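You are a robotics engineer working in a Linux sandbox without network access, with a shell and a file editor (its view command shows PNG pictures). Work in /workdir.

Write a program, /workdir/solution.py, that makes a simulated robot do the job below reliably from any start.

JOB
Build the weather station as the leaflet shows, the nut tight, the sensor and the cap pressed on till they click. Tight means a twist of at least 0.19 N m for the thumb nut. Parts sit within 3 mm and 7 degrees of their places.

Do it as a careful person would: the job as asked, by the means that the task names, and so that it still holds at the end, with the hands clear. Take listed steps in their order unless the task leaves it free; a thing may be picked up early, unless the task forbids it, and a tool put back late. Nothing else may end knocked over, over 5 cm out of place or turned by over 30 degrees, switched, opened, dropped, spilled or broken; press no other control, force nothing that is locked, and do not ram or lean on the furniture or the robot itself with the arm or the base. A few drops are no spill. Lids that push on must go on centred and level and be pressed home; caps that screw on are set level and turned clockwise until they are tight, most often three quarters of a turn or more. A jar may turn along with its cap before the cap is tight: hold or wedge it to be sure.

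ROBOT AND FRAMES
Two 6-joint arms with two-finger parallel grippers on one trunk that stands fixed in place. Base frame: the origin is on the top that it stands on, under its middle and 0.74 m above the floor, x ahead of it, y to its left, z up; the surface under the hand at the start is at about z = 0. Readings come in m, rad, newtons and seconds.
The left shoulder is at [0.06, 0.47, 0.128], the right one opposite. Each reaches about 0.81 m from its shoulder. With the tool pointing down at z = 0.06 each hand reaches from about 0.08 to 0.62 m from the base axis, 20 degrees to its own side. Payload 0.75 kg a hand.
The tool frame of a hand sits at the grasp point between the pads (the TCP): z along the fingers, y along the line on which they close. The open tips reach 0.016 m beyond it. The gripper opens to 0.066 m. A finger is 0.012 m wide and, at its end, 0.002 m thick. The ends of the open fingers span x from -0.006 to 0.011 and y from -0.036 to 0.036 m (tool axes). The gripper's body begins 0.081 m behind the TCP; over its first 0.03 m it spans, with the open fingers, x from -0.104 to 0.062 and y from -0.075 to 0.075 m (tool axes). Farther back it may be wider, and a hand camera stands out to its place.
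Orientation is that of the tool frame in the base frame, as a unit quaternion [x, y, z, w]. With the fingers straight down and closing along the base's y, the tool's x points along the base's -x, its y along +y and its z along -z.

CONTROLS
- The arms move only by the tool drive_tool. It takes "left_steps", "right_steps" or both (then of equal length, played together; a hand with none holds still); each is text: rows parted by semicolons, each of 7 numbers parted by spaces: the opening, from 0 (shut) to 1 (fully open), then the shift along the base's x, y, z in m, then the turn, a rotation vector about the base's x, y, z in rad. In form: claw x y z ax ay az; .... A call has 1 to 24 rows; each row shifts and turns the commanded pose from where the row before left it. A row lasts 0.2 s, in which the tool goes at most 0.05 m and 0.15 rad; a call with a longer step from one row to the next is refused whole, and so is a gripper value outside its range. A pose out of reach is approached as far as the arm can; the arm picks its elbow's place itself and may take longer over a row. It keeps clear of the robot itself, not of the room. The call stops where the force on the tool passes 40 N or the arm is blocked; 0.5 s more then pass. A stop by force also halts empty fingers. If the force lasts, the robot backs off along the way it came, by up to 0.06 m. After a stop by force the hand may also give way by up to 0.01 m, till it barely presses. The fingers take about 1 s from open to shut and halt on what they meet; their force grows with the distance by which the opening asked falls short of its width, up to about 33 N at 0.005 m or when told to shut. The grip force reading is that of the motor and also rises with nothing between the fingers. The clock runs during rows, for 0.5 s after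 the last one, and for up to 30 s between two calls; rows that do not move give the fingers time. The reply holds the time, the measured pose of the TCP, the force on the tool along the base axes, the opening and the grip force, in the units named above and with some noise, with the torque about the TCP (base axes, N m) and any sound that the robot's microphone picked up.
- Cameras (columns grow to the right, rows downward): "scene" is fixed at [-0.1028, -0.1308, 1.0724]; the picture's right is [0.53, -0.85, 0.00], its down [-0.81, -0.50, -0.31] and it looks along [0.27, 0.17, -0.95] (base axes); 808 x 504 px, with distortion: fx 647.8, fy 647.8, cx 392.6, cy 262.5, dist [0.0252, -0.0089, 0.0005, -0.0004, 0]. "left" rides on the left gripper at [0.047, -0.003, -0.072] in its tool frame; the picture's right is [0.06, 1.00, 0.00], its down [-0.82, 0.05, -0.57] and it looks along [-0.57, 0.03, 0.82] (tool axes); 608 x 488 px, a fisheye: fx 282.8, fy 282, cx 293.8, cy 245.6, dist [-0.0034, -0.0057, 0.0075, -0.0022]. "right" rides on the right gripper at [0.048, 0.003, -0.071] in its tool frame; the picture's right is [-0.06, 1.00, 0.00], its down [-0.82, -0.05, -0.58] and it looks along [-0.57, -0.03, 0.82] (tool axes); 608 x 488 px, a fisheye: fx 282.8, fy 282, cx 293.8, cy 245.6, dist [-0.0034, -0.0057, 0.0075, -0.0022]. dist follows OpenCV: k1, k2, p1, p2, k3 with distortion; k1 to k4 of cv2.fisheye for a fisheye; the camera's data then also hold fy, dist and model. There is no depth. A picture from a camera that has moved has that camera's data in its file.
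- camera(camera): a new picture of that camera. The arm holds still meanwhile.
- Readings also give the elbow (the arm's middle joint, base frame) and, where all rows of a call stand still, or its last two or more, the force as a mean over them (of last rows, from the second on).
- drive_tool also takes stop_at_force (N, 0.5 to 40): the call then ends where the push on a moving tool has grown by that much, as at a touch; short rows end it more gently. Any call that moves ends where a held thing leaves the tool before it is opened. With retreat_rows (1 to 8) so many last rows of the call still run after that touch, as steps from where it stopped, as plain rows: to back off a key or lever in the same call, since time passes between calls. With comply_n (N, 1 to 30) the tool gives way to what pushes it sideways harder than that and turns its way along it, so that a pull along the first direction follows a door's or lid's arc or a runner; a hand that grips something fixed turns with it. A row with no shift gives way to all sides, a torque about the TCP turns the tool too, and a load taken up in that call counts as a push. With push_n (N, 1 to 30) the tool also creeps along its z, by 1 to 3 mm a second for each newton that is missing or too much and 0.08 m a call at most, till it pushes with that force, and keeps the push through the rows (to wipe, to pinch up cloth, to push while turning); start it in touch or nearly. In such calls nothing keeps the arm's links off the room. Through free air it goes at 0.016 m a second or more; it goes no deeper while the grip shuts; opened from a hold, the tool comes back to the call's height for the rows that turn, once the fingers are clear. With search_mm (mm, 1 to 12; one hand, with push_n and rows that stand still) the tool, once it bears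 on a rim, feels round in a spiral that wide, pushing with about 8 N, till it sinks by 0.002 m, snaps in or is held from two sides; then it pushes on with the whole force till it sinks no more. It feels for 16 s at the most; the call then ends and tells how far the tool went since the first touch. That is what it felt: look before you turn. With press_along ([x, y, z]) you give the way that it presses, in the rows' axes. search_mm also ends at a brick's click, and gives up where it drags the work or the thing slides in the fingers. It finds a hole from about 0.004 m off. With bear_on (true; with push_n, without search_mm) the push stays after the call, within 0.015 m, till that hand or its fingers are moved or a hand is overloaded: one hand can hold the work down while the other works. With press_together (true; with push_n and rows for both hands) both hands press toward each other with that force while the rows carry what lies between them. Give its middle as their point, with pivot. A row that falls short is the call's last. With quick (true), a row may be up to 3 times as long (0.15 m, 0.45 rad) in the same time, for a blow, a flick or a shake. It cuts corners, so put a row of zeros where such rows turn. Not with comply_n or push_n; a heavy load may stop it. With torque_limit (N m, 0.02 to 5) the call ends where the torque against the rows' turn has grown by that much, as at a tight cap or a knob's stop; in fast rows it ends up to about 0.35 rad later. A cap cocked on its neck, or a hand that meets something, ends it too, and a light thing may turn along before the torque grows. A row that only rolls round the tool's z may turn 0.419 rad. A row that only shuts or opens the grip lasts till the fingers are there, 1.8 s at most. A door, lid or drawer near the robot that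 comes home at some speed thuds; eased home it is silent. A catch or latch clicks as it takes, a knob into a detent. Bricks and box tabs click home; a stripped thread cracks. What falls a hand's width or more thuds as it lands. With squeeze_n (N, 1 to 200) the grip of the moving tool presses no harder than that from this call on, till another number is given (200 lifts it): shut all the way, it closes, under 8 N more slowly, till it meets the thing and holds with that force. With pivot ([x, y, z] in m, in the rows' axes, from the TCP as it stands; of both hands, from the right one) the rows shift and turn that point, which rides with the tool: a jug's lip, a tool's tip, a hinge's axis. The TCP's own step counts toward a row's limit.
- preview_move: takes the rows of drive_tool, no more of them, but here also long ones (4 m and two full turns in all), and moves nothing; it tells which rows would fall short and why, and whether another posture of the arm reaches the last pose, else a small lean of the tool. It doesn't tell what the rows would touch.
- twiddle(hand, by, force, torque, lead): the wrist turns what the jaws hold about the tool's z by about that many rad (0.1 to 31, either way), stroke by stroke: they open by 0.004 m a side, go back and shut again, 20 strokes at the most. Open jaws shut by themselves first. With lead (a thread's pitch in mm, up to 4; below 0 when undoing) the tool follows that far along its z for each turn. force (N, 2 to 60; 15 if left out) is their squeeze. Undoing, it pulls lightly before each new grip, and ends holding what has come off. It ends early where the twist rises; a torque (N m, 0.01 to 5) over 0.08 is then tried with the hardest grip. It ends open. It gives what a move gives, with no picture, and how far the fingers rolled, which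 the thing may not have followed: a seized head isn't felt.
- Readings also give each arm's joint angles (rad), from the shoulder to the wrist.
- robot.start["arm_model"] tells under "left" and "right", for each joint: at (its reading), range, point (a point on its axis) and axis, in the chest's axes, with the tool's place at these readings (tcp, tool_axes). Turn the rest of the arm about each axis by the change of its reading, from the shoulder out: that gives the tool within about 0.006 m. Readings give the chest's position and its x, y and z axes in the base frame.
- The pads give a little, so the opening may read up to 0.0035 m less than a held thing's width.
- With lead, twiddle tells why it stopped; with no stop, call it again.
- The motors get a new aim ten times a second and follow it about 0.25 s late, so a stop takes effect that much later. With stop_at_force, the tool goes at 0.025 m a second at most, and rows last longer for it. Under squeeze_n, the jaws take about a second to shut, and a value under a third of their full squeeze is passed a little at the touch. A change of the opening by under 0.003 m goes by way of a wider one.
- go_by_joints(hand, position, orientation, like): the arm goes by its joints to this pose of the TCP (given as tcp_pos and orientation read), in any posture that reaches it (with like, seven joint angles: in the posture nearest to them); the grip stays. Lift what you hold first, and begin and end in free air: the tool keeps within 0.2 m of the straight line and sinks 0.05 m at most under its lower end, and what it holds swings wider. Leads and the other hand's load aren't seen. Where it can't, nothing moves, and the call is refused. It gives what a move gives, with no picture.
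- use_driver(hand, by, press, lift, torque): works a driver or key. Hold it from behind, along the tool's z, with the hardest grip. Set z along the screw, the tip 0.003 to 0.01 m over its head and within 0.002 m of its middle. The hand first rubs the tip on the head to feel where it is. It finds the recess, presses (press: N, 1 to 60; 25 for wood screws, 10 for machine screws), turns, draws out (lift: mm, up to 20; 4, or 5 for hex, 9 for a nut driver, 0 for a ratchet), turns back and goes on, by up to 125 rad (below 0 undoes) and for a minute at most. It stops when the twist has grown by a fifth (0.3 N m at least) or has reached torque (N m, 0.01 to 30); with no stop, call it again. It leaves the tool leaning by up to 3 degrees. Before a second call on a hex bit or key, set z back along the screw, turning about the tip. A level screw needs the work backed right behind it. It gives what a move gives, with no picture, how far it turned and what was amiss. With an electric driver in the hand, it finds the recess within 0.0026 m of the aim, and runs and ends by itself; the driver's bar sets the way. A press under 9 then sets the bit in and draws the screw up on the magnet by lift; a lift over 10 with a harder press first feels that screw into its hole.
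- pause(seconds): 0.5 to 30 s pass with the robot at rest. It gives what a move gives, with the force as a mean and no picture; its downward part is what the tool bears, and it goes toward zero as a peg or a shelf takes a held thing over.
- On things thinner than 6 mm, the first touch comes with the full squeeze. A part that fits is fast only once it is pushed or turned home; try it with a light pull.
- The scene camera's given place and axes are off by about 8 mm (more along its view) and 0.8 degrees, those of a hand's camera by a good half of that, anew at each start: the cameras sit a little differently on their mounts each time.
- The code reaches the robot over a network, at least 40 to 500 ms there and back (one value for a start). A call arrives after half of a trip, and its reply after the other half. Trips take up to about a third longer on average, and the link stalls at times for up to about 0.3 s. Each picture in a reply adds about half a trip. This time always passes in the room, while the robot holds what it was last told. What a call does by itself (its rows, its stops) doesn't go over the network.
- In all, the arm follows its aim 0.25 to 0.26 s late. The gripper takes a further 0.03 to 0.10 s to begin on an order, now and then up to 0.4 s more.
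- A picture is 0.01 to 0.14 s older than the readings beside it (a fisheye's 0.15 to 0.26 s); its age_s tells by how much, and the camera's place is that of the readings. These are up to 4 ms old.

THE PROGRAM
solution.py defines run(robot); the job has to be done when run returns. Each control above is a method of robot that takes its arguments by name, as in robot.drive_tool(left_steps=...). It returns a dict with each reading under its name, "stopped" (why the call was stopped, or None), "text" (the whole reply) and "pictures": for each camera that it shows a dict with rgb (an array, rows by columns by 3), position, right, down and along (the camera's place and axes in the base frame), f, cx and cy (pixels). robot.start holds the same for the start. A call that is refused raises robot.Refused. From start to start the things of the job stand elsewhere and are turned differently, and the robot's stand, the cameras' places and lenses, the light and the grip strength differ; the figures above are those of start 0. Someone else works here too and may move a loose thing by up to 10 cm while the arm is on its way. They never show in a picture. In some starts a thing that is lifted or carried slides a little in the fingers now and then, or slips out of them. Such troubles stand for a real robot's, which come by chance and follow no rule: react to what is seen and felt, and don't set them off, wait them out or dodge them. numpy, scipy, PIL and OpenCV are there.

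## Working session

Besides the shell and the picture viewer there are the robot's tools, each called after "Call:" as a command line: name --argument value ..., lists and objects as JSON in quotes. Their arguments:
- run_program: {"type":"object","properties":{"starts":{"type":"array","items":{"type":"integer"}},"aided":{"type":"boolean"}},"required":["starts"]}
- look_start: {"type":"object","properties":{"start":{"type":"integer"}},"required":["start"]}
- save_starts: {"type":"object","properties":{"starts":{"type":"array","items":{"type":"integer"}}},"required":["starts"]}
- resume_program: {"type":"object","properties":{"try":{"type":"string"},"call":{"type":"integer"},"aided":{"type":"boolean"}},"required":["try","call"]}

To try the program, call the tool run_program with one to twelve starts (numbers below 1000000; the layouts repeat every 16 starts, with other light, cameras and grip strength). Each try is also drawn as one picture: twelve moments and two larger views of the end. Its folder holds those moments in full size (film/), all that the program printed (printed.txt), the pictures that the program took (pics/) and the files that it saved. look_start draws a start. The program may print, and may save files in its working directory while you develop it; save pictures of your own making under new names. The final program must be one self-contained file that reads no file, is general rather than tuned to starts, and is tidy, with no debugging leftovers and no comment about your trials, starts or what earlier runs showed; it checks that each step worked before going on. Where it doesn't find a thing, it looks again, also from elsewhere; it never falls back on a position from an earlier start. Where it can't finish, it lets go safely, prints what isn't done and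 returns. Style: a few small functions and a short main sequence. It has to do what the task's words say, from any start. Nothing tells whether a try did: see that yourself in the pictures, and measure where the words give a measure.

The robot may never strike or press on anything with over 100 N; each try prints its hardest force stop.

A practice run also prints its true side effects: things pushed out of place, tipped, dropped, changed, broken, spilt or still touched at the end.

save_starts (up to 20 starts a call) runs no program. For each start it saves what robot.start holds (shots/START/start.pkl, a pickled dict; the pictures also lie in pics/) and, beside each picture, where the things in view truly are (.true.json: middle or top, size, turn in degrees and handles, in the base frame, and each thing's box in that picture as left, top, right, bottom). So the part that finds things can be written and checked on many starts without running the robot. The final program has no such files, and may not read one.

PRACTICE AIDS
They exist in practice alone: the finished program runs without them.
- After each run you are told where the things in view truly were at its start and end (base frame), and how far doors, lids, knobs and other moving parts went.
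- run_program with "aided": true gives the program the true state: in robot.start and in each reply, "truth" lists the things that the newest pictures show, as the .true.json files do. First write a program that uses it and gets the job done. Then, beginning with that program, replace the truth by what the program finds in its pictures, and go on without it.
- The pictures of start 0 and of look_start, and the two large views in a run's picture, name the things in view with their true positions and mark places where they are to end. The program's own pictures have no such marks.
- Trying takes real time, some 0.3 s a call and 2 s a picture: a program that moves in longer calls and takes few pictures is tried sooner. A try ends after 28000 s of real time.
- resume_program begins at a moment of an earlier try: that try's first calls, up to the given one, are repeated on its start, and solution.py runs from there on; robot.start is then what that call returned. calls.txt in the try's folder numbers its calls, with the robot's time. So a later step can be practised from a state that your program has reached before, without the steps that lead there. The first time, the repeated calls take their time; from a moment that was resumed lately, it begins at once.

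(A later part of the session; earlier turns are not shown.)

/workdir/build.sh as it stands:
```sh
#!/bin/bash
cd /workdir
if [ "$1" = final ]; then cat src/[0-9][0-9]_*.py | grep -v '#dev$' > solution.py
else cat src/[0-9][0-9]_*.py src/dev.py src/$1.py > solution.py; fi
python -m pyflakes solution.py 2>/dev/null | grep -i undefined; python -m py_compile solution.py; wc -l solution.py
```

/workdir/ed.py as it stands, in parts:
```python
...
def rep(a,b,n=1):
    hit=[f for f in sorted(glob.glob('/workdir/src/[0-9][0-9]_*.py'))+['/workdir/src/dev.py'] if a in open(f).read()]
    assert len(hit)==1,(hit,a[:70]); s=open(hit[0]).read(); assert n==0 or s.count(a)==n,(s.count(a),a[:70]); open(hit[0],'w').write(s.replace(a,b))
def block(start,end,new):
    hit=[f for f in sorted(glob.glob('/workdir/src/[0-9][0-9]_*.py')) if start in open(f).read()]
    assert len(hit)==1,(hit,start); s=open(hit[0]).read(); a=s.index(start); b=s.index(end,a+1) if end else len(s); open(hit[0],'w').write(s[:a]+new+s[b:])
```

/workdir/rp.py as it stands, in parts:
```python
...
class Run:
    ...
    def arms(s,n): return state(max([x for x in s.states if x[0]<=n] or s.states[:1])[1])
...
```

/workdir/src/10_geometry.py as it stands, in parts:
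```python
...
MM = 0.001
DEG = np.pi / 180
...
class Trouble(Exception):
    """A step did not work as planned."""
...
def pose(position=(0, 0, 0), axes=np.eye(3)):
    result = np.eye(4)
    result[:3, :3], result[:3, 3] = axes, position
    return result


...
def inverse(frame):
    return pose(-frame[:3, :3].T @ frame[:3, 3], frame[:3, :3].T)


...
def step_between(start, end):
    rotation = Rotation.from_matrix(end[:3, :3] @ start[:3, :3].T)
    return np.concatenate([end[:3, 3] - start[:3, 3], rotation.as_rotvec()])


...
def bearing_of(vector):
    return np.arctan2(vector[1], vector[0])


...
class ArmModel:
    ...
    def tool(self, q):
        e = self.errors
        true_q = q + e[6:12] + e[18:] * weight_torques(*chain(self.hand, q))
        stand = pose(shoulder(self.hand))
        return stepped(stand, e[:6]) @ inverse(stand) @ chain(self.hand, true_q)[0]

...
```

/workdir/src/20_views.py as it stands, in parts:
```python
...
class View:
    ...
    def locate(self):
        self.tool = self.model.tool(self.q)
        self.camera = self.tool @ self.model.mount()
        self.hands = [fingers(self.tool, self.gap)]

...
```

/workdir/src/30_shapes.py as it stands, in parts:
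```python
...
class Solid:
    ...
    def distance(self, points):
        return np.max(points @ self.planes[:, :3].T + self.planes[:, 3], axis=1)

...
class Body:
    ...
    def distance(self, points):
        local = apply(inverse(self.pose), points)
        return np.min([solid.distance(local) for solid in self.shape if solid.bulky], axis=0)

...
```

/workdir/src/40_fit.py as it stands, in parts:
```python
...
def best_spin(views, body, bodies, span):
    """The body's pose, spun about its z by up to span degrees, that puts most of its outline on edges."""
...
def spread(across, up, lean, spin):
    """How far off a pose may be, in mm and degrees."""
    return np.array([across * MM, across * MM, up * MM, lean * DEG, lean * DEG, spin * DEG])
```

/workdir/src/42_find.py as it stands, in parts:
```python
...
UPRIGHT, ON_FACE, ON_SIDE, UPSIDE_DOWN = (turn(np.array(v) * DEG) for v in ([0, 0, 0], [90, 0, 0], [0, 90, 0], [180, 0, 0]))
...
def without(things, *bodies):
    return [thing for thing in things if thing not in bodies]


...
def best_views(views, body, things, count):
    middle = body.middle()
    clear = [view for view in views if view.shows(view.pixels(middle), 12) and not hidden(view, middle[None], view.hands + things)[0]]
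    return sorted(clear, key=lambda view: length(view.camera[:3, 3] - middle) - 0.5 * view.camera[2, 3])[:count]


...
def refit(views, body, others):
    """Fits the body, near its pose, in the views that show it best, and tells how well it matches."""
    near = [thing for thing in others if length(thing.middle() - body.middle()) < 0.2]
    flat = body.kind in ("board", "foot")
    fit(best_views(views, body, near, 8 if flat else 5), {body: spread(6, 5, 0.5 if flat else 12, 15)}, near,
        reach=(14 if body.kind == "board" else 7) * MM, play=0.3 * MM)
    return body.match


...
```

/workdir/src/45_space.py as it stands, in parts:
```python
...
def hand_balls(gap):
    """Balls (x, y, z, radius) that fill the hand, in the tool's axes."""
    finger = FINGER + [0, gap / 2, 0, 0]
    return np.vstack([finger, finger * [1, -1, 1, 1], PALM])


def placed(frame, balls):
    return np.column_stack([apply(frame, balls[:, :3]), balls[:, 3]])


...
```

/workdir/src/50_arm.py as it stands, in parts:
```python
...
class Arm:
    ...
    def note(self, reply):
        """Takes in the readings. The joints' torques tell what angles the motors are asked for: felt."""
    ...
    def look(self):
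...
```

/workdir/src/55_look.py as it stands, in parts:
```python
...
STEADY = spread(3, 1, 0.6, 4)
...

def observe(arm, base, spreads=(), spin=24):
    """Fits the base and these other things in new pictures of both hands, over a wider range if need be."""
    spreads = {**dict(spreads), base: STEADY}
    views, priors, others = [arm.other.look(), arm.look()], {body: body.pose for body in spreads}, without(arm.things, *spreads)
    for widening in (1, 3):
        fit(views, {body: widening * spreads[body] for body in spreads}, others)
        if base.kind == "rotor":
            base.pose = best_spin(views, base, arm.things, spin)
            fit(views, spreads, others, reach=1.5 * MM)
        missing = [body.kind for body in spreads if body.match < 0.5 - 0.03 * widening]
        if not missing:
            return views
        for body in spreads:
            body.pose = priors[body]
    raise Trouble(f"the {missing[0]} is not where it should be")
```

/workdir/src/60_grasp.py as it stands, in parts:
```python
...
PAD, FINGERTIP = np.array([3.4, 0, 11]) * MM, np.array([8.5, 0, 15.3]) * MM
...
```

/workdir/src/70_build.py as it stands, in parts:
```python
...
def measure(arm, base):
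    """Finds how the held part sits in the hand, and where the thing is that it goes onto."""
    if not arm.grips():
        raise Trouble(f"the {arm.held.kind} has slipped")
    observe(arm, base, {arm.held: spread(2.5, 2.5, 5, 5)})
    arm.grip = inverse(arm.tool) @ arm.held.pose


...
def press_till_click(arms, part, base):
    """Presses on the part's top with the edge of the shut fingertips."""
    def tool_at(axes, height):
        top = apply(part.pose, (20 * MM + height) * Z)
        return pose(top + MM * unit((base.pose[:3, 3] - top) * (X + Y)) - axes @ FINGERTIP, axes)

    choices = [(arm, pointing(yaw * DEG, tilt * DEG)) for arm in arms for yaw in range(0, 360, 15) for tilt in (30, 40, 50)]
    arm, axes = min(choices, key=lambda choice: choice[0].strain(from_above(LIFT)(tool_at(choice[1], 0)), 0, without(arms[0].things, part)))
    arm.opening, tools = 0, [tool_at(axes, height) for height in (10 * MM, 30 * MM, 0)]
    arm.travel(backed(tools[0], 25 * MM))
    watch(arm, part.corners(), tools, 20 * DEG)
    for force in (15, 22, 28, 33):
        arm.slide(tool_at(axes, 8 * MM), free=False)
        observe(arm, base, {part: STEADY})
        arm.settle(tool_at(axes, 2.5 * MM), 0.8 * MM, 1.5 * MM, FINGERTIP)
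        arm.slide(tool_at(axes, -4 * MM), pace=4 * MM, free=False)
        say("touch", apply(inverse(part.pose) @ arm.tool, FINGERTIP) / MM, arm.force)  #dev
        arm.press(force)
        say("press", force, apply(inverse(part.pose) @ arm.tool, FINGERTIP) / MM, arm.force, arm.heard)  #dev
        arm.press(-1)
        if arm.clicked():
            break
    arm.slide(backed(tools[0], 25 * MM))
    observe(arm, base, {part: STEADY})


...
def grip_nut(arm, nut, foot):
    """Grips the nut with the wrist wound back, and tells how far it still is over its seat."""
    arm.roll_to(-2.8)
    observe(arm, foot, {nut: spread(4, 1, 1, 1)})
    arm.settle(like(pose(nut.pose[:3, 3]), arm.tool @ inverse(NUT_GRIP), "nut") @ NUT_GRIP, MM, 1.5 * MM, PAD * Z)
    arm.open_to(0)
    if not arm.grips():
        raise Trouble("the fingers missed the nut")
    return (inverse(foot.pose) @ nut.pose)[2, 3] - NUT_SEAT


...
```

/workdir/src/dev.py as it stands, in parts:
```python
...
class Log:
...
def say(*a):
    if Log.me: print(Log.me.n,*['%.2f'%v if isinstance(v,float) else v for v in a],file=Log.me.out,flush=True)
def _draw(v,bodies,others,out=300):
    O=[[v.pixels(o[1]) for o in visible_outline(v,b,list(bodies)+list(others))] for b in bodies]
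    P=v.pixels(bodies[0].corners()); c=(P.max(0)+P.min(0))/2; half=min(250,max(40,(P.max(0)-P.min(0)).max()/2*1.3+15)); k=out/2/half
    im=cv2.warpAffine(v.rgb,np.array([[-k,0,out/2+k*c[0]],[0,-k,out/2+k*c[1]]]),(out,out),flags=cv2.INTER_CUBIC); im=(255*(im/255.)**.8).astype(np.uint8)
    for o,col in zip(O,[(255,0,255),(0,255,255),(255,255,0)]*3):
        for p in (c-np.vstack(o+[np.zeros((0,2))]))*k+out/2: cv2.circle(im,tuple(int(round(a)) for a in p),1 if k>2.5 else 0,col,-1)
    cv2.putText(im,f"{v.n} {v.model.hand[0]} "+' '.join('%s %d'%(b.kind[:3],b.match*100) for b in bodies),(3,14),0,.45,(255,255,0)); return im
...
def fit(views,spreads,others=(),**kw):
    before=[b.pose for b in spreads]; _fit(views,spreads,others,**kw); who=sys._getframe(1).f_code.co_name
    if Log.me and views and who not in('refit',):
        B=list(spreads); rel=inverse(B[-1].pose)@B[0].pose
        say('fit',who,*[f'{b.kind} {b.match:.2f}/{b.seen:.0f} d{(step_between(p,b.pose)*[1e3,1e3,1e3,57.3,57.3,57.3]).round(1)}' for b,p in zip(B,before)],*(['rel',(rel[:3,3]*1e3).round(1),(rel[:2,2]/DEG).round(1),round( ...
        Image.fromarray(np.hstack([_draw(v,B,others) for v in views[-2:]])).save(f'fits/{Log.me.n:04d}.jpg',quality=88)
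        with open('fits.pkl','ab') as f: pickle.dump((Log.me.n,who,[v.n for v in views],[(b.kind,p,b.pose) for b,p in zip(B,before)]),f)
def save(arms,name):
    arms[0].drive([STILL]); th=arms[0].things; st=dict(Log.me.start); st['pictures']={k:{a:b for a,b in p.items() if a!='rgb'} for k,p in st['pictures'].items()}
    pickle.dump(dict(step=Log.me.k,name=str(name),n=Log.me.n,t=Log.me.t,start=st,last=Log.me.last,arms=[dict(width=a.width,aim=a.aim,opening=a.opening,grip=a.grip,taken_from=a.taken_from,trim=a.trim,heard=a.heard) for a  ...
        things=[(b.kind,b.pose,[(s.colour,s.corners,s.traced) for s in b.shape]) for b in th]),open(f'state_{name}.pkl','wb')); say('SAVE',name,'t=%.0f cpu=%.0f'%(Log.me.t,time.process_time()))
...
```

```bash
cd /workdir && cat src/80_steps.py src/90_main.py src/dev.py src/f.py r4.py
```

```text
# ---------------------------------------------------------------- the leaflet's steps

MAST_TOP = 172
SLOT = pose(np.array([0, -18.9, 19.5]) * MM)
SOCKETS = [spin @ pose(np.array([17, 0, 27.8]) * MM) for spin in spins(120)]


def on_mast(arms, kind, height, **options):
    return Place(kind, the(arms[0].things, "foot"), [pose(height * MM * Z)], (MAST_TOP - height) * MM, **options)


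def mount_sensor(arms):
    place = Place("sensor", the(arms[0].things, "foot"), [SLOT], 5.5 * MM, (10,))
    sensor = put_on(arms, place)
    save(arms, "slot")  #dev
    if not arms[0].clicked():
        press_till_click(arms, sensor, place.base)
    if not arms[0].clicked():
        raise Trouble("the sensor has not clicked")
    join(arms, place.base, sensor)


def stack(arms, kind, height):
    place = on_mast(arms, kind, height)
    join(arms, place.base, put_on(arms, place))


def mount_nut(arms):
    place = on_mast(arms, "nut", 131.5, leeway=9 * MM)
    nut = put_on(arms, place)
    save(arms, "thread")  #dev
    tighten(arms, nut, place.base)
    join(arms, place.base, nut)


def mount_hub(arms):
    put_on(arms, on_mast(arms, "hub", HUB_SEAT)).kind = "rotor"


def mount_cap(arms):
    place = Place("cap", the(arms[0].things, "rotor"), [pose(23.4 * MM * Z)], 7.9 * MM, (10, 18, 28), 2.2 * MM)
    cap = put_on(arms, place)
    if not arms[0].clicked():
        raise Trouble("the cap has not clicked")
    join(arms, place.base, cap)


def mount_cup(arms):
    rotor = the(arms[0].things, "rotor")
    place = Place("cup", rotor, [seat for seat in SOCKETS if rotor.distance(apply(rotor.pose, seat[None, :3, 3])) > 0], 14.6 * MM)
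    join(arms, rotor, put_on(arms, place))


STEPS = [("the sensor", mount_sensor),
         *[(f"louvre {k + 1}", stack, "louvre", 44.2 + 16 * k) for k in range(4)],
         ("the roof", stack, "roof", 108.2),
         ("the nut", mount_nut),
         ("the bearing", stack, "bearing", 138),
         ("the hub", mount_hub),
         ("the cap", mount_cap),
         *[(f"cup {k + 1}", mount_cup) for k in range(3)]]
TRIES = 6


def make_arms(robot):
    things = [Body("unseen", pose()), Body("post", pose()), *[Body("stand", pose(shoulder(hand) * (X + Y))) for hand in SIDE],
              Body("board", NOWHERE), *[Body(kind, NOWHERE) for kind in PARTS for _ in range(PARTS[kind])]]
    left, right = arms = [Arm(robot, hand, things) for hand in SIDE]
    left.other, right.other = right, left
    return arms


def succeeds(arms, step, *arguments):
    """Carries out a step. After trouble it frees the hands, looks round and tries again in another way."""
    for failures in range(TRIES):
        try:
            for arm in arms:
                arm.whim = 0.5 * failures
                free_hand(arm)
            if failures:
                survey(arms)
            step(arms, *arguments)
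            return True
        except (Trouble, arms[0].robot.Refused) as trouble:
            print(f"Trouble: {trouble}"[:150])
            say("TROUBLE", trouble, [f.name for f in traceback.extract_tb(trouble.__traceback__)])  #dev
            save(arms, f"t{Log.me.n}")  #dev
    return False


def run(robot):
    arms, steps = make_arms(robot), list(STEPS)
    if succeeds(arms, survey):
        while steps and succeeds(arms, *steps[0][1:]):
            steps.pop(0)
    succeeds(arms, withdraw_both)
    print(f"Not done: {', '.join(step[0] for step in steps)}." if steps else "The weather station is built.")


import pickle, time, os, sys, traceback, json
from PIL import Image
np.set_printoptions(precision=2,suppress=True,linewidth=200)
class Log:
    me=None; k=0
    def __init__(s,robot,n=0):
        s._r=robot; s.start=robot.start; s.Refused=robot.Refused; s.n=n; s.t=0; s.f=open('log.pkl','wb'); s.out=open('dev.txt','w'); s._put('start',{},robot.start); Log.me=s; os.makedirs('fits',exist_ok=True)
    def _put(s,name,kw,r):
        d={k:v for k,v in r.items() if k!='pictures'}; d['pics']=list(r.get('pictures',())); s.t=r.get('time_s',s.t); s.last=d if 'left_tcp_pos' in d else s.__dict__.get('last')
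        pickle.dump((s.n,name,kw,d),s.f); s.f.flush()
        extra=[l for l in r.get('text','').split('\n') if l and not l.startswith(('left_','right_','chest','time_s','left joints allow','right joints allow','stops so far','truth'))]
        if name not in('camera','start') and extra: say('TEXT',name,{k:v for k,v in kw.items() if 'steps' not in k},' / '.join(extra)[:600])
    def __getattr__(s,name):
        def call(**kw):
            r=getattr(s._r,name)(**kw); s.n+=1; s._put(name,kw,r); return r
        return call
def say(*a):
    if Log.me: print(Log.me.n,*['%.2f'%v if isinstance(v,float) else v for v in a],file=Log.me.out,flush=True)
def _draw(v,bodies,others,out=300):
    O=[[v.pixels(o[1]) for o in visible_outline(v,b,list(bodies)+list(others))] for b in bodies]
    P=v.pixels(bodies[0].corners()); c=(P.max(0)+P.min(0))/2; half=min(250,max(40,(P.max(0)-P.min(0)).max()/2*1.3+15)); k=out/2/half
    im=cv2.warpAffine(v.rgb,np.array([[-k,0,out/2+k*c[0]],[0,-k,out/2+k*c[1]]]),(out,out),flags=cv2.INTER_CUBIC); im=(255*(im/255.)**.8).astype(np.uint8)
    for o,col in zip(O,[(255,0,255),(0,255,255),(255,255,0)]*3):
        for p in (c-np.vstack(o+[np.zeros((0,2))]))*k+out/2: cv2.circle(im,tuple(int(round(a)) for a in p),1 if k>2.5 else 0,col,-1)
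    cv2.putText(im,f"{v.n} {v.model.hand[0]} "+' '.join('%s %d'%(b.kind[:3],b.match*100) for b in bodies),(3,14),0,.45,(255,255,0)); return im
_fit=fit
def fit(views,spreads,others=(),**kw):
    before=[b.pose for b in spreads]; _fit(views,spreads,others,**kw); who=sys._getframe(1).f_code.co_name
    if Log.me and views and who not in('refit',):
        B=list(spreads); rel=inverse(B[-1].pose)@B[0].pose
        say('fit',who,*[f'{b.kind} {b.match:.2f}/{b.seen:.0f} d{(step_between(p,b.pose)*[1e3,1e3,1e3,57.3,57.3,57.3]).round(1)}' for b,p in zip(B,before)],*(['rel',(rel[:3,3]*1e3).round(1),(rel[:2,2]/DEG).round(1),round(bearing_of(rel[:,0])/DEG)] if len(B)>1 else []))
        Image.fromarray(np.hstack([_draw(v,B,others) for v in views[-2:]])).save(f'fits/{Log.me.n:04d}.jpg',quality=88)
        with open('fits.pkl','ab') as f: pickle.dump((Log.me.n,who,[v.n for v in views],[(b.kind,p,b.pose) for b,p in zip(B,before)]),f)
def save(arms,name):
    arms[0].drive([STILL]); th=arms[0].things; st=dict(Log.me.start); st['pictures']={k:{a:b for a,b in p.items() if a!='rgb'} for k,p in st['pictures'].items()}
    pickle.dump(dict(step=Log.me.k,name=str(name),n=Log.me.n,t=Log.me.t,start=st,last=Log.me.last,arms=[dict(width=a.width,aim=a.aim,opening=a.opening,grip=a.grip,taken_from=a.taken_from,trim=a.trim,heard=a.heard) for a in arms],errors=[a.model.errors for a in arms],held=[th.index(a.held) if a.held else None for a in arms],
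        things=[(b.kind,b.pose,[(s.colour,s.corners,s.traced) for s in b.shape]) for b in th]),open(f'state_{name}.pkl','wb')); say('SAVE',name,'t=%.0f cpu=%.0f'%(Log.me.t,time.process_time()))
def load_things(S): return [Body(k,NOWHERE if p[0,3]>5 else p,[Solid(c,P/MM,t) for c,P,t in e]) for k,p,e in S['things']]
def restore(robot):
    if robot.start.get('time_s',9)<5: return make_arms(Log(robot)),None
    F=open('/workdir/load.txt').read().split(); SS=[pickle.load(open('/workdir/runs/'+f.replace(':','/state_')+'.pkl','rb')) for f in F]; now=robot.start
    S=min(SS,key=lambda S:abs(S['t']-now['time_s'])+sum(length(np.array(S['last'][h+'_tcp_pos'])-now[h+'_tcp_pos']) for h in SIDE)*1e3)
    log=Log(robot,S['n']); log.start=S['start']; log.last=now; log.k=S['step']; log.trouble=S['name'][0]=='t' and S['name'][1].isdigit()
    arms=make_arms(log); say('resumed',F[[s is S for s in SS].index(True)],*[(np.array(now[h+'_tcp_pos'])-S['last'][h+'_tcp_pos'])/MM for h in SIDE]); th=arms[0].things; th[:]=load_things(S)
    for a,e,h,d in zip(arms,S['errors'],S['held'],S['arms']):
        a.model.errors=e; a.__dict__.update(d); a.held=None if h is None else th[h]; a.note(now)
    return arms,S['step']
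def tru(arm,*names):
    r=arm.robot.camera(camera=arm.hand); return ' '.join('%s %s %s'%(t['name'].split()[-1],(np.array(t['centre'])/MM).round(1),(t['yaw'],t.get('tilt',0))) for t in (r.get('truth') or []) if any(n in t['name'] for n in names))
def show(arm,foot,w,*a): say(w,Log.me.t,apply(inverse(foot.pose)@arm.tool,11*MM*Z)/MM,arm.tool[:2,2]/DEG,arm.q[5],arm.gap/MM,arm.force,arm.twist,*a)
def run(robot):
    arms,k=restore(robot); steps=list(STEPS); fresh=k is None
    try:
        if not fresh and Log.me.trouble: succeeds(arms,survey)
        if not fresh or succeeds(arms,survey):
            del steps[:k or 0]
            while steps:
                Log.me.k=k=len(STEPS)-len(steps); say('STEP',steps[0][0]); save(arms,k)
                if k==STOP or not succeeds(arms,*steps[0][1:]): break
                steps.pop(0)
        if k!=STOP: succeeds(arms,withdraw_both)
    except Exception: say(traceback.format_exc()); print(traceback.format_exc()[-600:])
    print('left',len(steps),'t=%.0f cpu=%.0f'%(Log.me.t,time.process_time()))
STOP=99
from rp import *
C=[]
for name in sorted(glob.glob('runs/03[01]_*')):
    if name.endswith('41'): continue
    R=Run(name[5:]); first=False
    for F in R.fits:
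        if F[1]=='take': first=True
        elif first and len(F[3])==2 and F[1]=='observe':
            first=False
            if F[3][0][0]!='cup': continue
            arms,V,(b,base)=R.case(F); th=arms[0].things; p0=b.pose
            seek(V,base,STEADY,without(th,base)); base.pose=best_spin(V,base,th,24); fit(V,{base:STEADY},without(th,base),reach=1.5*MM); cams=[v.camera for v in V]
            T=V[-1].tool@pose(PAD,ON_FACE); seek(V,b,spread(2.5,2.5,5,5),without(th,b),T); fit(V,{b:spread(2.5,2.5,5,5),base:STEADY},without(th,b,base),reach=1.5*MM)
            m=b.match; t=b.tally; best=b.pose; d=step_between(p0,best); W=[]
            if m<.72: C+=[draw(v,[b,base],without(th,b,base)) for v in V]
            for a in (-16,-8,8,16):
                b.pose=T@turned(a*DEG*Z)@inverse(T)@best
                for v,c in zip(V,cams): v.camera=c
                fit(V,{b:spread(2.5,2.5,5,5)},without(th,b)); e=length(apply(b.pose,nose_of(b))-apply(best,nose_of(b)))/MM
                if e>1.5: W.append('%d(%.0f)'%(b.match*100,e))
            print(name[-2:],F[0],'%.2f'%m,t[0]/t[1],t[1].round(),'%.0fmm %.0f°'%(length(d[:3])/MM,length(d[3:])/DEG),*W)
sheet(C[:16],4,'v/a.png')
```

```bash
cd /workdir && cat ed.py mall.sh st.py rp.py seg.sh q2.py fs.py; cat mock.py
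```

```text
import glob
def rep(a,b,n=1):
    hit=[f for f in sorted(glob.glob('/workdir/src/[0-9][0-9]_*.py'))+['/workdir/src/dev.py'] if a in open(f).read()]
    assert len(hit)==1,(hit,a[:70]); s=open(hit[0]).read(); assert n==0 or s.count(a)==n,(s.count(a),a[:70]); open(hit[0],'w').write(s.replace(a,b))
def block(start,end,new):
    hit=[f for f in sorted(glob.glob('/workdir/src/[0-9][0-9]_*.py')) if start in open(f).read()]
    assert len(hit)==1,(hit,start); s=open(hit[0]).read(); a=s.index(start); b=s.index(end,a+1) if end else len(s); open(hit[0],'w').write(s[:a]+new+s[b:])
#!/bin/bash
export OMP_NUM_THREADS=1; cd /workdir; (python mock.py 16 17 18 19 20 21 22 23 > /tmp/m1.txt 2>&1 & python mock.py 24 25 26 27 28 29 30 31 > /tmp/m2.txt 2>&1; wait); cat /tmp/m1.txt /tmp/m2.txt | grep -v ^calls | uniq | sed 's/ t=0//' | cut -c1-300
"""from st import *; arms=state(file)"""
import sys; from tools import *
exec(compile(open('/workdir/solution.py').read(),'solution.py','exec'))
class R_: pass
def state(f):
    S=pickle.load(open(f,'rb')); r=R_(); r.start=S['start']; arms=make_arms(r); th=arms[0].things; th[:]=load_things(S)
    for a,e,h,d in zip(arms,S['errors'],S['held'],S['arms']):
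        a.model.errors=e; a.__dict__.update(d); a.held=None if h is None else th[h]; a.note(S['last'])
    return arms
def why(arm,tools,gap,bodies):
    ro=np.array([joints_for(arm.hand,t) for t in tools])
    if slack(ro)<-.2: return 'range'
    if abs(np.diff(ro,axis=0)).max()>.7: return 'jump'
    for n,tool in enumerate(tools):
        q=arm.model.joints(tool,2); hand,links=placed(tool,hand_balls(min(gap,OPEN))),link_balls(arm.hand,q); whole=np.vstack([hand,links[3:]]); far=np.minimum(abs((whole[:,:3]-tool[:3,3])@tool[:3,2]-13*MM),.1)
        if slack(q)<0: return 'slack%d'%np.minimum(q-JOINT_RANGE[0],JOINT_RANGE[1]-q).argmin()
        if ball_gap(hand,links[:8])<3*MM: return 'self'
        if arm.own_room(hand,links)<3*MM: return 'barred'
        if np.any(whole[:,2]-whole[:,3]<.06*far-1.5*MM): return 'table'
        for b in bodies:
            g=body_gaps(whole,[b])-(.06*far-1.5*MM)
            if g.min()<0: return f'{b.kind}:{"finger" if g.argmin()<22 else "palm" if g.argmin()<len(hand) else "link"}'
    return 'ok'
def whys(arms,part,grips): return [(a.hand,dict(collections.Counter(why(a,[part.pose@p.grip,over(part.pose@p.grip)],p.width+SPARE,without(a.things,part)) for p in grips))) for a in arms]
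"""replay helpers: R=Run('031_start47'); arms=R.arms(n); v=R.view(n,arms); R.fits"""
from st import *
from st import _draw
draw=_draw
class Run:
    def __init__(s,name):
        s.d=sorted(glob.glob(f'/workdir/runs/*{name}'))[-1]; s.shots={x[3]:x for x in shots(s.d)}; s.fits=[]; s.L={l[0]:l for l in readlog(s.d)}
        with open(s.d+'/fits.pkl','rb') as f:
            while f.peek(1): s.fits.append(pickle.load(f))
        s.states=sorted((pickle.load(open(f,'rb'))['n'],f) for f in glob.glob(s.d+'/state_*.pkl'))
    def arms(s,n): return state(max([x for x in s.states if x[0]<=n] or s.states[:1])[1])
    def view(s,n,arms):
        hand,f,r,_=s.shots[n]; a=[a for a in arms if a.hand==hand][0]; p=load(f); a.other.held=a.held=None; a.note(r); a.other.note(r)
        a.stand_at(joints_for(hand,stated_camera(p)@inverse(a.stated_mount))); v=View(p,a.model,a.q,a.gap); v.hands.append(fingers(a.other.tool,a.other.gap)); v.n=n; return v
    def case(s,F):
        n,who,ns,B=F; arms=s.arms(n); V=[s.view(k,arms) for k in ns]; bodies=[]
        for k,p,_ in B:
            first=[f for f in s.fits if f[0]<=n and f[1]=='take' and f[3][0][0]==k][-1:]; ref=first[0][3][0][1] if first else p
            b=min(of_kind(arms[0].things,k),key=lambda b:length(b.pose[:3,3]-ref[:3,3])); b.pose=p; bodies.append(b)
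        return arms,V,bodies
#!/bin/bash
# seg.sh run from to [width]
awk -v a=$2 -v b=$3 '$1>=a && $1<=b' /workdir/runs/*$1/dev.txt | grep -vE "^[0-9]+ +(${NO:-settle})" | sed 's/  */ /g; s/\[ /[/g; s/ \]/]/g' | cut -c1-${4:-220}
from st import *
import sys
run,hand,a,b=sys.argv[1],sys.argv[2],int(sys.argv[3]),int(sys.argv[4])
L=readlog(glob.glob('runs/*'+run)[0]); o=L[0][0]
for l in L[a-o:b+1-o]:
    if 'left_tcp_pos' in l[3]:
        st=l[2].get(hand+'_steps'); R=np.array([[float(v) for v in r.split()] for r in st.split(';')]) if st else np.zeros((1,7))
        q=joints_for(hand,pose(l[3][hand+'_tcp_pos'],Rotation.from_quat(l[3][hand+'_orientation']).as_matrix())); _,P,A=chain(hand,q); F=np.array(l[3][hand+'_wrist_force'])
        tq=np.cross(A,P[3]-P)@F+A@l[3][hand+'_ft_torque']
        print(l[0],l[3]['time_s'],len(R),(R[:,1:].sum(0)*1e3).round(1),(np.array(l[3][hand+'_tcp_pos'])*1e3).round(1),F,tq.round(2),l[3][hand+'_finger_gap'])
"""contact sheet of fit overlays: fs.py run:n,n-m ..."""
from tools import *
import sys
ims=[]
for a in sys.argv[1:]:
    r,ns=a.split(':'); d=sorted(glob.glob(f'runs/*{r}'))[-1]; R=[[int(v) for v in n.split('-')] for n in ns.split(',')]
    for f in sorted(glob.glob(d+'/fits/*.jpg')):
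        if any(x[0]<=int(f[-8:-4])<=x[-1] for x in R):
            im=np.array(Image.open(f)); ims+=[im[:,k:k+300] for k in range(0,im.shape[1],300)]
sheet(ims,min(4,len(ims)),'v/a.png')
"""kinematic mock: perfect vision; runs the planner logic on the surveyed layouts"""
import sys,os,pickle,time,numpy as np,traceback
from scipy.spatial.transform import Rotation as Rot
G={}; exec(compile(open('/workdir/solution.py').read(),'solution.py','exec'),G)
class Fake:
    class Refused(Exception): pass
    def __init__(s):
        s.start=pickle.load(open('/workdir/shots/0/start.pkl','rb')); s.rows=0; s.cmd={}; s.mount={}; s.T={}
        for h in ('left','right'): s.start[h+'_wrist_force']=s.start[h+'_ft_torque']=np.zeros(3)
        s.r=dict(s.start,stopped=None,text='')
        for h in ('left','right'):
            s.T[h]=T=G['pose'](s.r[h+'_tcp_pos'],Rot.from_quat(s.r[h+'_orientation']).as_matrix()); q=G['joints_for'](h,T)
            s.cmd[h]=G['chain'](h,q-s.sag(h,q))[0]; s.mount[h]=G['inverse'](T)@G['stated_camera'](s.start['pictures'][h])
    def sag(s,h,q): return G['Arm'].SAG*G['weight_torques'](*G['chain'](h,q))
    def drive_tool(s,**kw):
        for h in ('left','right'):
            rows=kw[h+'_steps'].split(';') if h+'_steps' in kw else []; assert len(rows)<=24; s.rows+=len(rows)
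            for row in rows:
                v=np.array(row.split(),float); assert 0<=v[0]<=1 and np.linalg.norm(v[1:4])<=.05 and np.linalg.norm(v[4:])<=(.15 if v[1:4].any() else .419),row
                s.cmd[h]=G['stepped'](s.cmd[h],v[1:]); s.r[h+'_finger_gap']=max(v[0]*.066,s.width)
            q0=q=G['joints_for'](h,s.cmd[h])
            for _ in range(3): q=q0+s.sag(h,q)
            s.T[h]=T=G['chain'](h,q)[0]; s.r[h+'_tcp_pos']=T[:3,3]; s.r[h+'_orientation']=Rot.from_matrix(T[:3,:3]).as_quat()
        F=[f.name for f in traceback.extract_stack()]; return dict(s.r,heard='snap' if 'press' in F and ('press_till_click' in F or 'mount_cap' in F) else None,stopped='torque' if kw.get('torque_limit',0)>.25 else None)
    def camera(s,camera):
        C=s.T[camera]@s.mount[camera]; return {'pictures':{camera:dict(s.start['pictures'][camera],position=C[:3,3],right=C[:3,0],down=C[:3,1],along=C[:3,2])}}
    def __getattr__(s,n): return lambda **kw: dict(s.r)
def fit(views,spreads,*a,**k):
    for b in spreads: b.match=1; b.seen=300
take=G['take']
def take2(plan): R.width=plan.width-.001; print(plan.part.kind[:3],plan.arm.hand[0],'%.1f'%plan.cost,end=', '); return take(plan)
gn=G['grip_nut']
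def grip_nut(arm,nut,foot): gn(arm,nut,foot); nut.pose=foot.pose@G['pose']([0,0,.124]); return 0
def survey(arms):
    if not G['of_kind'](arms[0].things,'unseen'): return G['look_all_round'](arms,.025)
    run=f'/workdir/runs/00{7 if S<24 else 8}_start{S}/'; E=pickle.load(open(run+'lev.pkl','rb'))
    for a in arms: a.model.errors=E[a.hand]; a.note(R.r)
    arms[0].things[:]=arms[0].things[1:4]+[G['Body'](k,p) for k,p in pickle.load(open(run+'things.pkl','rb'))]
    for a in arms[::-1]: a.withdraw()
G.update(grip_nut=grip_nut,best_spin=lambda v,b,*a:b.pose,fit=fit,survey=survey,take=take2)
for S in map(int,sys.argv[1:]):
    os.makedirs(f'/tmp/sm/{S}',exist_ok=True); os.chdir(f'/tmp/sm/{S}'); R=Fake(); R.width=0; t=time.time(); print('--',S,end=' ')
    G['run'](R); print('calls',G['Log'].me.n,'rows',R.rows,'cpu %.0f'%(time.time()-t))
```

```bash
cd /workdir && grep -n "TEXT\|plan\|TROUBLE" runs/031_start41/dev.txt | cut -c1-330 | head -40
```

```text
4:65 plan sensor right 6.07 101.96 [ 0.69 -0.2   2.62 -0.13  0.99 -0.34] [ 0.62  0.47  1.67 -0.23  1.1  -1.34]
7:71 TEXT drive_tool {} right hand out of reach, approached as far as the arm can: row 3 (row 3: the arm would meet the robot's body; short by 0.005 m and 0.0 rad)
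8:71 TROUBLE the right arm came too close to the robot ['succeeds', 'mount_sensor', 'put_on', 'bring', 'choose', 'lay_out', 'take', 'slide', 'follow']
11:136 plan sensor right 7.96 100.14 [ 0.69 -0.2   2.62 -0.13  0.99 -0.34] [ 0.62  0.44  1.71 -0.23  1.02 -1.88]
14:142 TEXT drive_tool {} right hand out of reach, approached as far as the arm can: row 2 (row 2: the arm would meet the robot's body; short by 0.005 m and 0.0 rad)
15:142 TROUBLE the right arm came too close to the robot ['succeeds', 'mount_sensor', 'put_on', 'bring', 'choose', 'lay_out', 'take', 'slide', 'follow']
17:192 TEXT drive_tool {} right hand out of reach, approached as far as the arm can: row 9 (row 9: joint 5 at its end (1 is at the shoulder); short by 0.003 m and 0.035 rad)
19:208 plan sensor right 6.97 101.49 [ 0.69 -0.2   2.62 -0.13  0.99 -0.34] [ 0.62  0.41  1.77 -0.24  0.93 -1.85]
22:214 TEXT drive_tool {} right hand out of reach, approached as far as the arm can: row 3 (row 3: the arm would meet the robot's body; short by 0.005 m and 0.0 rad)
23:214 TROUBLE the right arm came too close to the robot ['succeeds', 'mount_sensor', 'put_on', 'bring', 'choose', 'lay_out', 'take', 'slide', 'follow']
26:277 plan sensor right 8.29 97.85 [ 0.68 -0.2   2.62 -0.13  0.99 -0.32] [ 0.55  0.38  1.8  -0.05  0.85 -2.54]
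29:283 TEXT drive_tool {} right hand out of reach, approached as far as the arm can: row 2 (row 2: the arm would meet the robot's body; short by 0.005 m and 0.0 rad)
30:283 TROUBLE the right arm came too close to the robot ['succeeds', 'mount_sensor', 'put_on', 'bring', 'choose', 'lay_out', 'take', 'slide', 'follow']
33:349 plan sensor right 8.57 117.28 [ 0.77  0.02  2.48 -0.19  1.17 -0.22] [0.39 0.61 1.48 0.38 1.4  0.79]
42:361 TEXT drive_tool {} stopped in row 3 (right hand): the force on the tool passed its limit at 40 N (the readings are from after the stop); the commanded pose is now the measured one
43:361 TROUBLE stopped in row 3 (right hand): the force on the tool passed its limit at 40 N (the readings are from after the stop); the commanded pose is now the measured one ['succeeds', 'mount_sensor', 'put_on', 'bring', 'choose', 'lay_out', 'take', 'settle', 'follow']
46:427 plan sensor right 9.69 99.49 [ 0.68 -0.2   2.62 -0.13  0.99 -0.32] [ 0.64  0.33  1.89 -0.19  0.87 -1.84]
49:433 TEXT drive_tool {} right hand out of reach, approached as far as the arm can: row 2 (row 2: the arm would meet the robot's body; short by 0.006 m and 0.0 rad)
50:433 TROUBLE the right arm came too close to the robot ['succeeds', 'mount_sensor', 'put_on', 'bring', 'choose', 'lay_out', 'take', 'slide', 'follow']
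```

```bash
cd /workdir && python - <<'E'
from ed import *
rep('''    fit(best_views(views, body, near, 8 if flat else 5), {body: spread(6, 5, 0.5 if flat else 12, 15)}, near,
        reach=(14 if body.kind == "board" else 7) * MM, play=0.3 * MM)
''','''    views = best_views(views, body, near, 8 if flat else 5)
    fit(views, {body: spread(6, 5, 0.5 if flat else 12, 15)}, near, reach=(14 if body.kind == "board" else 7) * MM, play=0.3 * MM)
    for view in views:
        view.locate()
''')
block('def observe(',None,'''def observe(arm, base, part=None, doubt=STEADY, spin=24):
    """Fits the base, and a part that is on it or in this arm's hand, in new pictures of both hands."""
    views, spreads = [arm.other.look(), arm.look()], {part: doubt, base: STEADY} if part else {base: STEADY}
    priors = {body: body.pose for body in spreads}
    seek(views, base, STEADY, without(arm.things, base))
    if base.kind == "rotor":
        base.pose = best_spin(views, base, arm.things, spin)
        fit(views, {base: STEADY}, without(arm.things, base), reach=1.5 * MM)
    if part:
        if part is not arm.held:
            part.pose = base.pose @ inverse(priors[base]) @ part.pose
        seek(views, part, doubt, without(arm.things, part), arm.tool @ pose(PAD, ON_FACE) if part is arm.held else None)
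        fit(views, spreads, without(arm.things, *spreads), reach=1.5 * MM)
    if missing := [body.kind for body in spreads if body.match < 0.45]:
        for body in spreads:
            body.pose = priors[body]
        raise Trouble(f"the {missing[0]} is not where it should be")
    return views
''')
rep('observe(arm, base, {arm.held: spread(2.5, 2.5, 5, 5)})','observe(arm, base, arm.held, spread(2.5, 2.5, 5, 5))')
rep('observe(arm, base, {part: STEADY})','observe(arm, base, part)',2)
rep('observe(arm, foot, {nut: spread(4, 1, 1, 1)})','observe(arm, foot, nut, spread(4, 1, 1, 1))')
rep("who not in('refit',)","who not in('refit','fit_from')")
E
cat >> src/dev.py <<'E'
_seek=seek
def seek(views,body,spread,others,pivot=None):
    p=body.pose; _seek(views,body,spread,others,pivot); who=sys._getframe(1).f_code.co_name
    if Log.me and views:
        say('seek',who,f'{body.kind} {body.match:.2f}/{body.seen:.0f} d{(step_between(p,body.pose)*[1e3,1e3,1e3,57.3,57.3,57.3]).round(1)}')
        Image.fromarray(np.hstack([_draw(v,[body],others) for v in views[-2:]])).save(f'fits/{Log.me.n:04d}.jpg',quality=88)
        with open('fits.pkl','ab') as f: pickle.dump((Log.me.n,who,[v.n for v in views],[(body.kind,p,body.pose)]),f)
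E
./build.sh f; ./seg.sh 031_start41 349 361 200; NO=xx ./seg.sh 031_start41 349 361 200 | grep settle; python q2.py 031_start41 right 350 361; python q2.py 031_start41 right 66 71; python fs.py 031_start41:65-71,349-361
```

```text
1816 solution.py
349 stock board 0.93 [251. -241. -0.] foot 0.88 [138. 5. 0.] louvre 0.95 [311. 306. 1.] louvre 0.94 [106. 163. 1.] louvre 0.94 [262. 98. 0.] louvre 0.79 [102. 354. 0.] roof 1.00 [213. 202. 0.] hub 1.0
349 plan sensor right 8.57 117.28 [0.77 0.02 2.48 -0.19 1.17 -0.22] [0.39 0.61 1.48 0.38 1.4 0.79]
351 fit take sensor 1.00/126 d[0.3 0.5 -0.6 0.4 0. 0.9]
353 fit take sensor 0.97/269 d[0. -0.1 -1.5 0.6 -0. 0.1]
361 TEXT drive_tool {} stopped in row 3 (right hand): the force on the tool passed its limit at 40 N (the readings are from after the stop); the commanded pose is now the measured one
361 TROUBLE stopped in row 3 (right hand): the force on the tool passed its limit at 40 N (the readings are from after the stop); the commanded pose is now the measured one ['succeeds', 'mount_sensor'
355 settle [-1.18 -3.15 -4.41] [0.01 0.11 -0.19]
356 settle [-1.45 -3.07 -4.37] [-0.69 0.71 -0.75]
357 settle [-1.49 -3.26 -4.4] [-0.09 0.33 -1.02]
358 settle [-1.64 -3.22 -4.28] [-0.48 0.48 -1.12]
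359 settle [-1.56 -3.15 -4.27] [-0.65 0.54 -1.05]
360 settle [-1.79 -3.18 -4.26] [-0.77 0.72 -1.08]
350 674.8 15 [ -34.1  -87.6  -67.  -894.5  990.9  587.7] [ 191.9 -382.4   87.2] [-2.9 -3.1 -0.4] [ 0.   -0.47  0.82 -0.01 -0.03 -0.03] 0.028
352 677.4 9 [  3.1   5.2 -41.8  10.5   1.6  17.6] [ 195.6 -378.    45.3] [-0.8 -1.9 -1.9] [-0.3   0.23  0.72  0.12 -0.09  0.07] 0.028
354 679.3 5 [ -2.9  -6.  -12.7  11.4   0.2   1.9] [ 192.6 -383.3   32.9] [-1.9 -2.6  1.4] [-0.1  -0.68  0.35 -0.03 -0.09 -0.01] 0.028
355 681.3 7 [ -4.6  -9.4 -18.6  -1.   -0.1  -0.6] [ 188.6 -390.2   18.2] [ 2.4  4.9 17.5] [ 0.27 -3.72 -4.19  0.24  0.22  0.02] 0.028
356 682.7 4 [  1.2   0.5  -1.   10.5 -19.5   4. ] [ 188.7 -390.4   18.2] [ 0.   4.3 25.6] [ 0.49 -5.58 -5.02  0.49  0.35 -0.08] 0.0286
357 684.3 4 [ 3.   2.6  0.3 -5.1 -4.3 -4.6] [ 188.8 -390.1   18.2] [-9.3 -4.8 26.3] [ 0.77 -7.04 -2.46  0.31 -0.1  -0.24] 0.0287
358 685.7 4 [ 1.3  0.6  0.3 17.7 -8.9 -8.6] [ 188.9 -390.2   18.1] [-6.8 -1.1 27.3] [ 1.06 -6.53 -3.24  0.07  0.38 -0.26] 0.0288
359 687.1 4 [  1.1   0.9   0.2   0.2 -14.2  -0.8] [ 188.8 -390.3   18.1] [-5.   1.2 26.9] [ 1.09 -6.   -3.63  0.23  0.59 -0.33] 0.0288
360 688.5 4 [ 1.6  1.  -0.2  1.9 -8.8 -6.9] [ 189.  -390.3   18.1] [-6.6 -0.1 28.6] [ 1.18 -6.64 -3.57  0.27  0.45 -0.42] 0.0293
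361 689.6 4 [ 1.9  1.4  0.1 -2.7 -2.5 -3.4] [ 189.5 -390.6   18.4] [-2.2 -0.2  1.1] [ 0.47 -0.59 -0.01 -0.08 -0.23 -0.1 ] 0.0301
66 150.8 12 [ -31.4 -100.   -61.3 -587.8  686.9  625.6] [ 187.8 -388.2   90.7] [ 1.5  3.2 -0.5] [ 0.24  0.7  -0.23  0.08  0.11  0.03] 0.028
68 153.5 9 [  1.3   1.5 -40.6   7.   -5.2  12.4] [ 188.8 -387.5   50.7] [-1.1 -0.7 -1.5] [ 0.04 -0.03  0.41 -0.02 -0.18  0.03] 0.028
70 155.4 5 [ -1.9  -3.3 -14.   36.7  -9.1   3.2] [ 186.7 -389.7   38. ] [-0.4  1.2  1.3] [ 0.15 -0.01 -0.18  0.05  0.2   0.06] 0.028
71 156.7 7 [ -1.8  -4.7 -21.2  -0.5  -0.6  -1.5] [ 186.3 -392.1   27.8] [0.9 0.9 5.1] [ 0.01 -0.59 -1.08 -0.02  0.28  0.  ] 0.028
```

View /workdir/v/a.png

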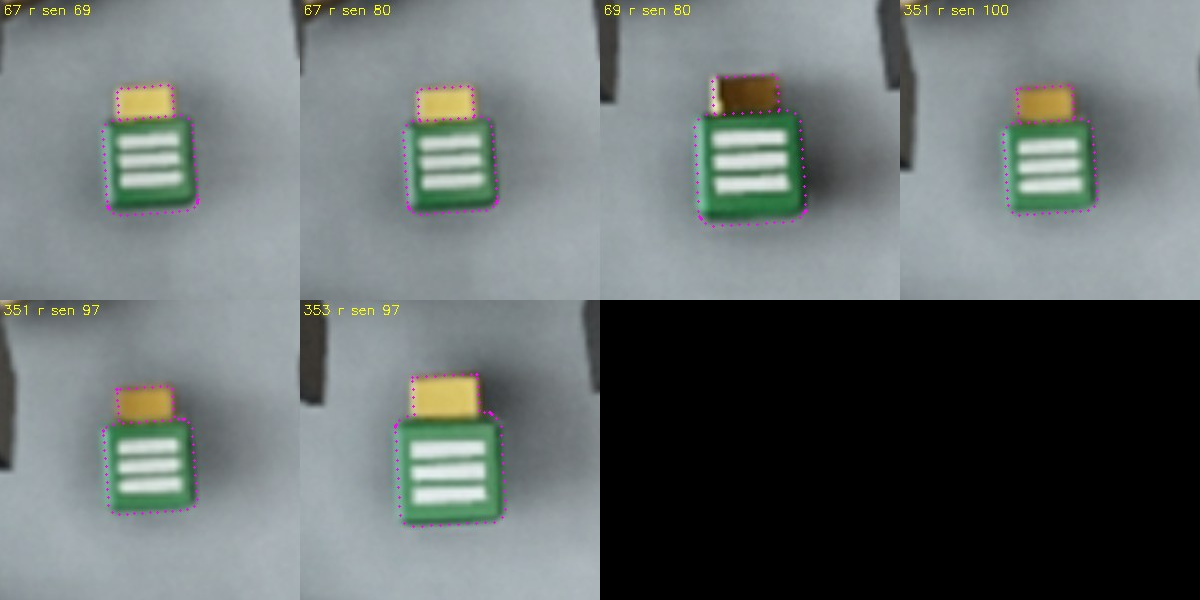

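```bash
cd /workdir && cat tools.py | head -50; cat > t41.py <<'E'
from rp import *
R=Run('031_start41'); arms=R.arms(353); th=arms[0].things
for b in th: print(b.kind,(b.pose[:3,3]/MM).round(),round(bearing_of(b.pose[:,0])/DEG),end='; ')
ims=[]
for n in (351,353):
    v=R.view(n,arms); ims.append(v.rgb[::-1,::-1])
a=arms[1]; a.note(R.L[356][3]); print('\ntool',a.tool[:3,3]/MM, a.tool[:3,:3])
B=placed(a.tool,hand_balls(.028))
for b in th:
    g=b.distance(B[:,:3])-B[:,3]
    if g.min()<.03: print(b.kind,g.min()/MM,g.argmin())
print('table',(B[:,2]-B[:,3]).min()/MM)
print([f for f in R.fits if f[0] in(351,353)][-1][3][0][2][:3,3]/MM)
Image.fromarray(np.hstack(ims)).save('v/a.png')
E
export OMP_NUM_THREADS=1; python t41.py
```

```text
import json, numpy as np, cv2
from PIL import Image
np.set_printoptions(precision=4,suppress=True,linewidth=200)
def load(path):
    d=json.load(open(path[:-4]+'.json')); d={k:(np.array(v) if isinstance(v,list) else v) for k,v in d.items()}
    d['rgb']=np.array(Image.open(path).convert('RGB')); return d
def proj(c,P):
    P=np.asarray(P,float); q=(P-c['position'])@np.stack([c['right'],c['down'],c['along']],1)
    k=c['dist']
    if c['model']=='fisheye':
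        r=np.hypot(q[...,0],q[...,1]); t=np.arctan2(r,q[...,2]); s=t*(1+k[0]*t**2+k[1]*t**4+k[2]*t**6+k[3]*t**8)/np.maximum(r,1e-12)
        x,y=q[...,0]*s,q[...,1]*s
    else:
        a,b=q[...,0]/q[...,2],q[...,1]/q[...,2]; r2=a*a+b*b; s=1+k[0]*r2+k[1]*r2**2+k[4]*r2**3
        x=a*s+2*k[2]*a*b+k[3]*(r2+2*a*a); y=b*s+k[2]*(r2+2*b*b)+2*k[3]*a*b
    return np.stack([c['f']*x+c['cx'],c['fy']*y+c['cy']],-1)
def plane(c,o,u,v,w,h,res):
    a,b=np.meshgrid((np.arange(w)-w/2)*res,(np.arange(h)-h/2)*res)
    P=np.array(o)+a[...,None]*np.array(u)+b[...,None]*np.array(v)
    m=proj(c,P).astype(np.float32); return cv2.remap(c['rgb'],m[...,0],m[...,1],cv2.INTER_CUBIC)
def sheet(ims,cols,path):
    h=max(i.shape[0] for i in ims); w=max(i.shape[1] for i in ims); rows=-(-len(ims)//cols)
    W=np.zeros((rows*h,cols*w,3),np.uint8)
    for n,i in enumerate(ims): W[n//cols*h:n//cols*h+i.shape[0],n%cols*w:n%cols*w+i.shape[1]]=i if i.ndim==3 else i[...,None]
    Image.fromarray(W).save(path)
import pickle, glob
from scipy.spatial.transform import Rotation as Rot
def readlog(run):
    L=[]
    with open(run+'/log.pkl','rb') as f:
        while True:
            try: L.append(pickle.load(f))
            except EOFError: return L
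def shots(run):
    L=readlog(run); fs=[f for f in sorted(glob.glob(run+'/pics/*.png'),key=lambda f:int(f.split('/')[-1].split('_')[0])) if not f.split('/')[-1].startswith('000_')]
    C=[l for l in L if l[1]=='camera']; fs=fs[len(fs)-len(C):]
    def last(n):
        while 'left_tcp_pos' not in L[n][3]: n-=1
        return L[n][3]
    return [(l[2]['camera'],f,last(l[0]),l[0]) for l,f in zip(C,fs)]
def plot(x,groups,path='v/a.png',w=1100,h=200):
    ims=[]
    for Y in groups:
        Y=np.asarray(Y,float).reshape(len(x),-1); im=np.full((h,w,3),255,np.uint8); lo,hi=np.nanmin(Y),np.nanmax(Y)+1e-9; fy=lambda y:(h-6-(y-lo)/(hi-lo)*(h-12)); X=(np.array(x)-min(x))/(max(x)-min(x))*(w-50)+45
        cv2.line(im,(0,int(fy(0))),(w,int(fy(0))),(200,200,200)); cv2.line(im,(0,0),(w,0),(0,0,0))
        for y,c in zip(Y.T,[(220,0,0),(0,150,0),(0,0,230),(0,0,0),(200,0,200),(0,180,180)]):
            P=np.int32(np.c_[X,fy(y)]); cv2.polylines(im,[P],False,c,1,cv2.LINE_AA)
            for p in P: cv2.circle(im,tuple(p.tolist()),2,c,-1)
        cv2.putText(im,'%.2f'%hi,(2,14),0,.4,(0,0,0)); cv2.putText(im,'%.2f'%lo,(2,h-4),0,.4,(0,0,0)); ims.append(im)
    sheet(ims,1,path)
post [0. 0. 0.] 0; stand [ 60. 470.   0.] 0; stand [  60. -470.    0.] 0; board [ 251. -241.   -0.] -89; foot [138.   5.  -0.] 72; louvre [310. 306.   1.] 1; louvre [106. 163.  -0.] -1; louvre [263.  98.   1.] -1; louvre [102. 355.   0.] 1; roof [213. 201.  -0.] 0; hub [ 200. -276.   11.] 104; cup [  53. -192.    7.] -131; cup [311. -60.   7.] 54; cup [ 312. -165.   18.] 2; bearing [ 213. -197.   17.] 3; nut [167. -99.  -1.] 0; cap [ 452. -330.    0.] 1; sensor [ 194. -383.    3.] -26; leaflet [422.  84.   0.] -93; 
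tool [ 193.47 -384.31   15.93] [[-0.36 -0.91 -0.19]
 [-0.81  0.41 -0.43]
 [ 0.47  0.   -0.88]]
stand 29.797085953127215 3
board 2.4671814105645273 4
hub 17.350059447506506 41
sensor 5.893212088831444 1
table 2.207442544272906
[ 194.02 -383.28    2.07]
```

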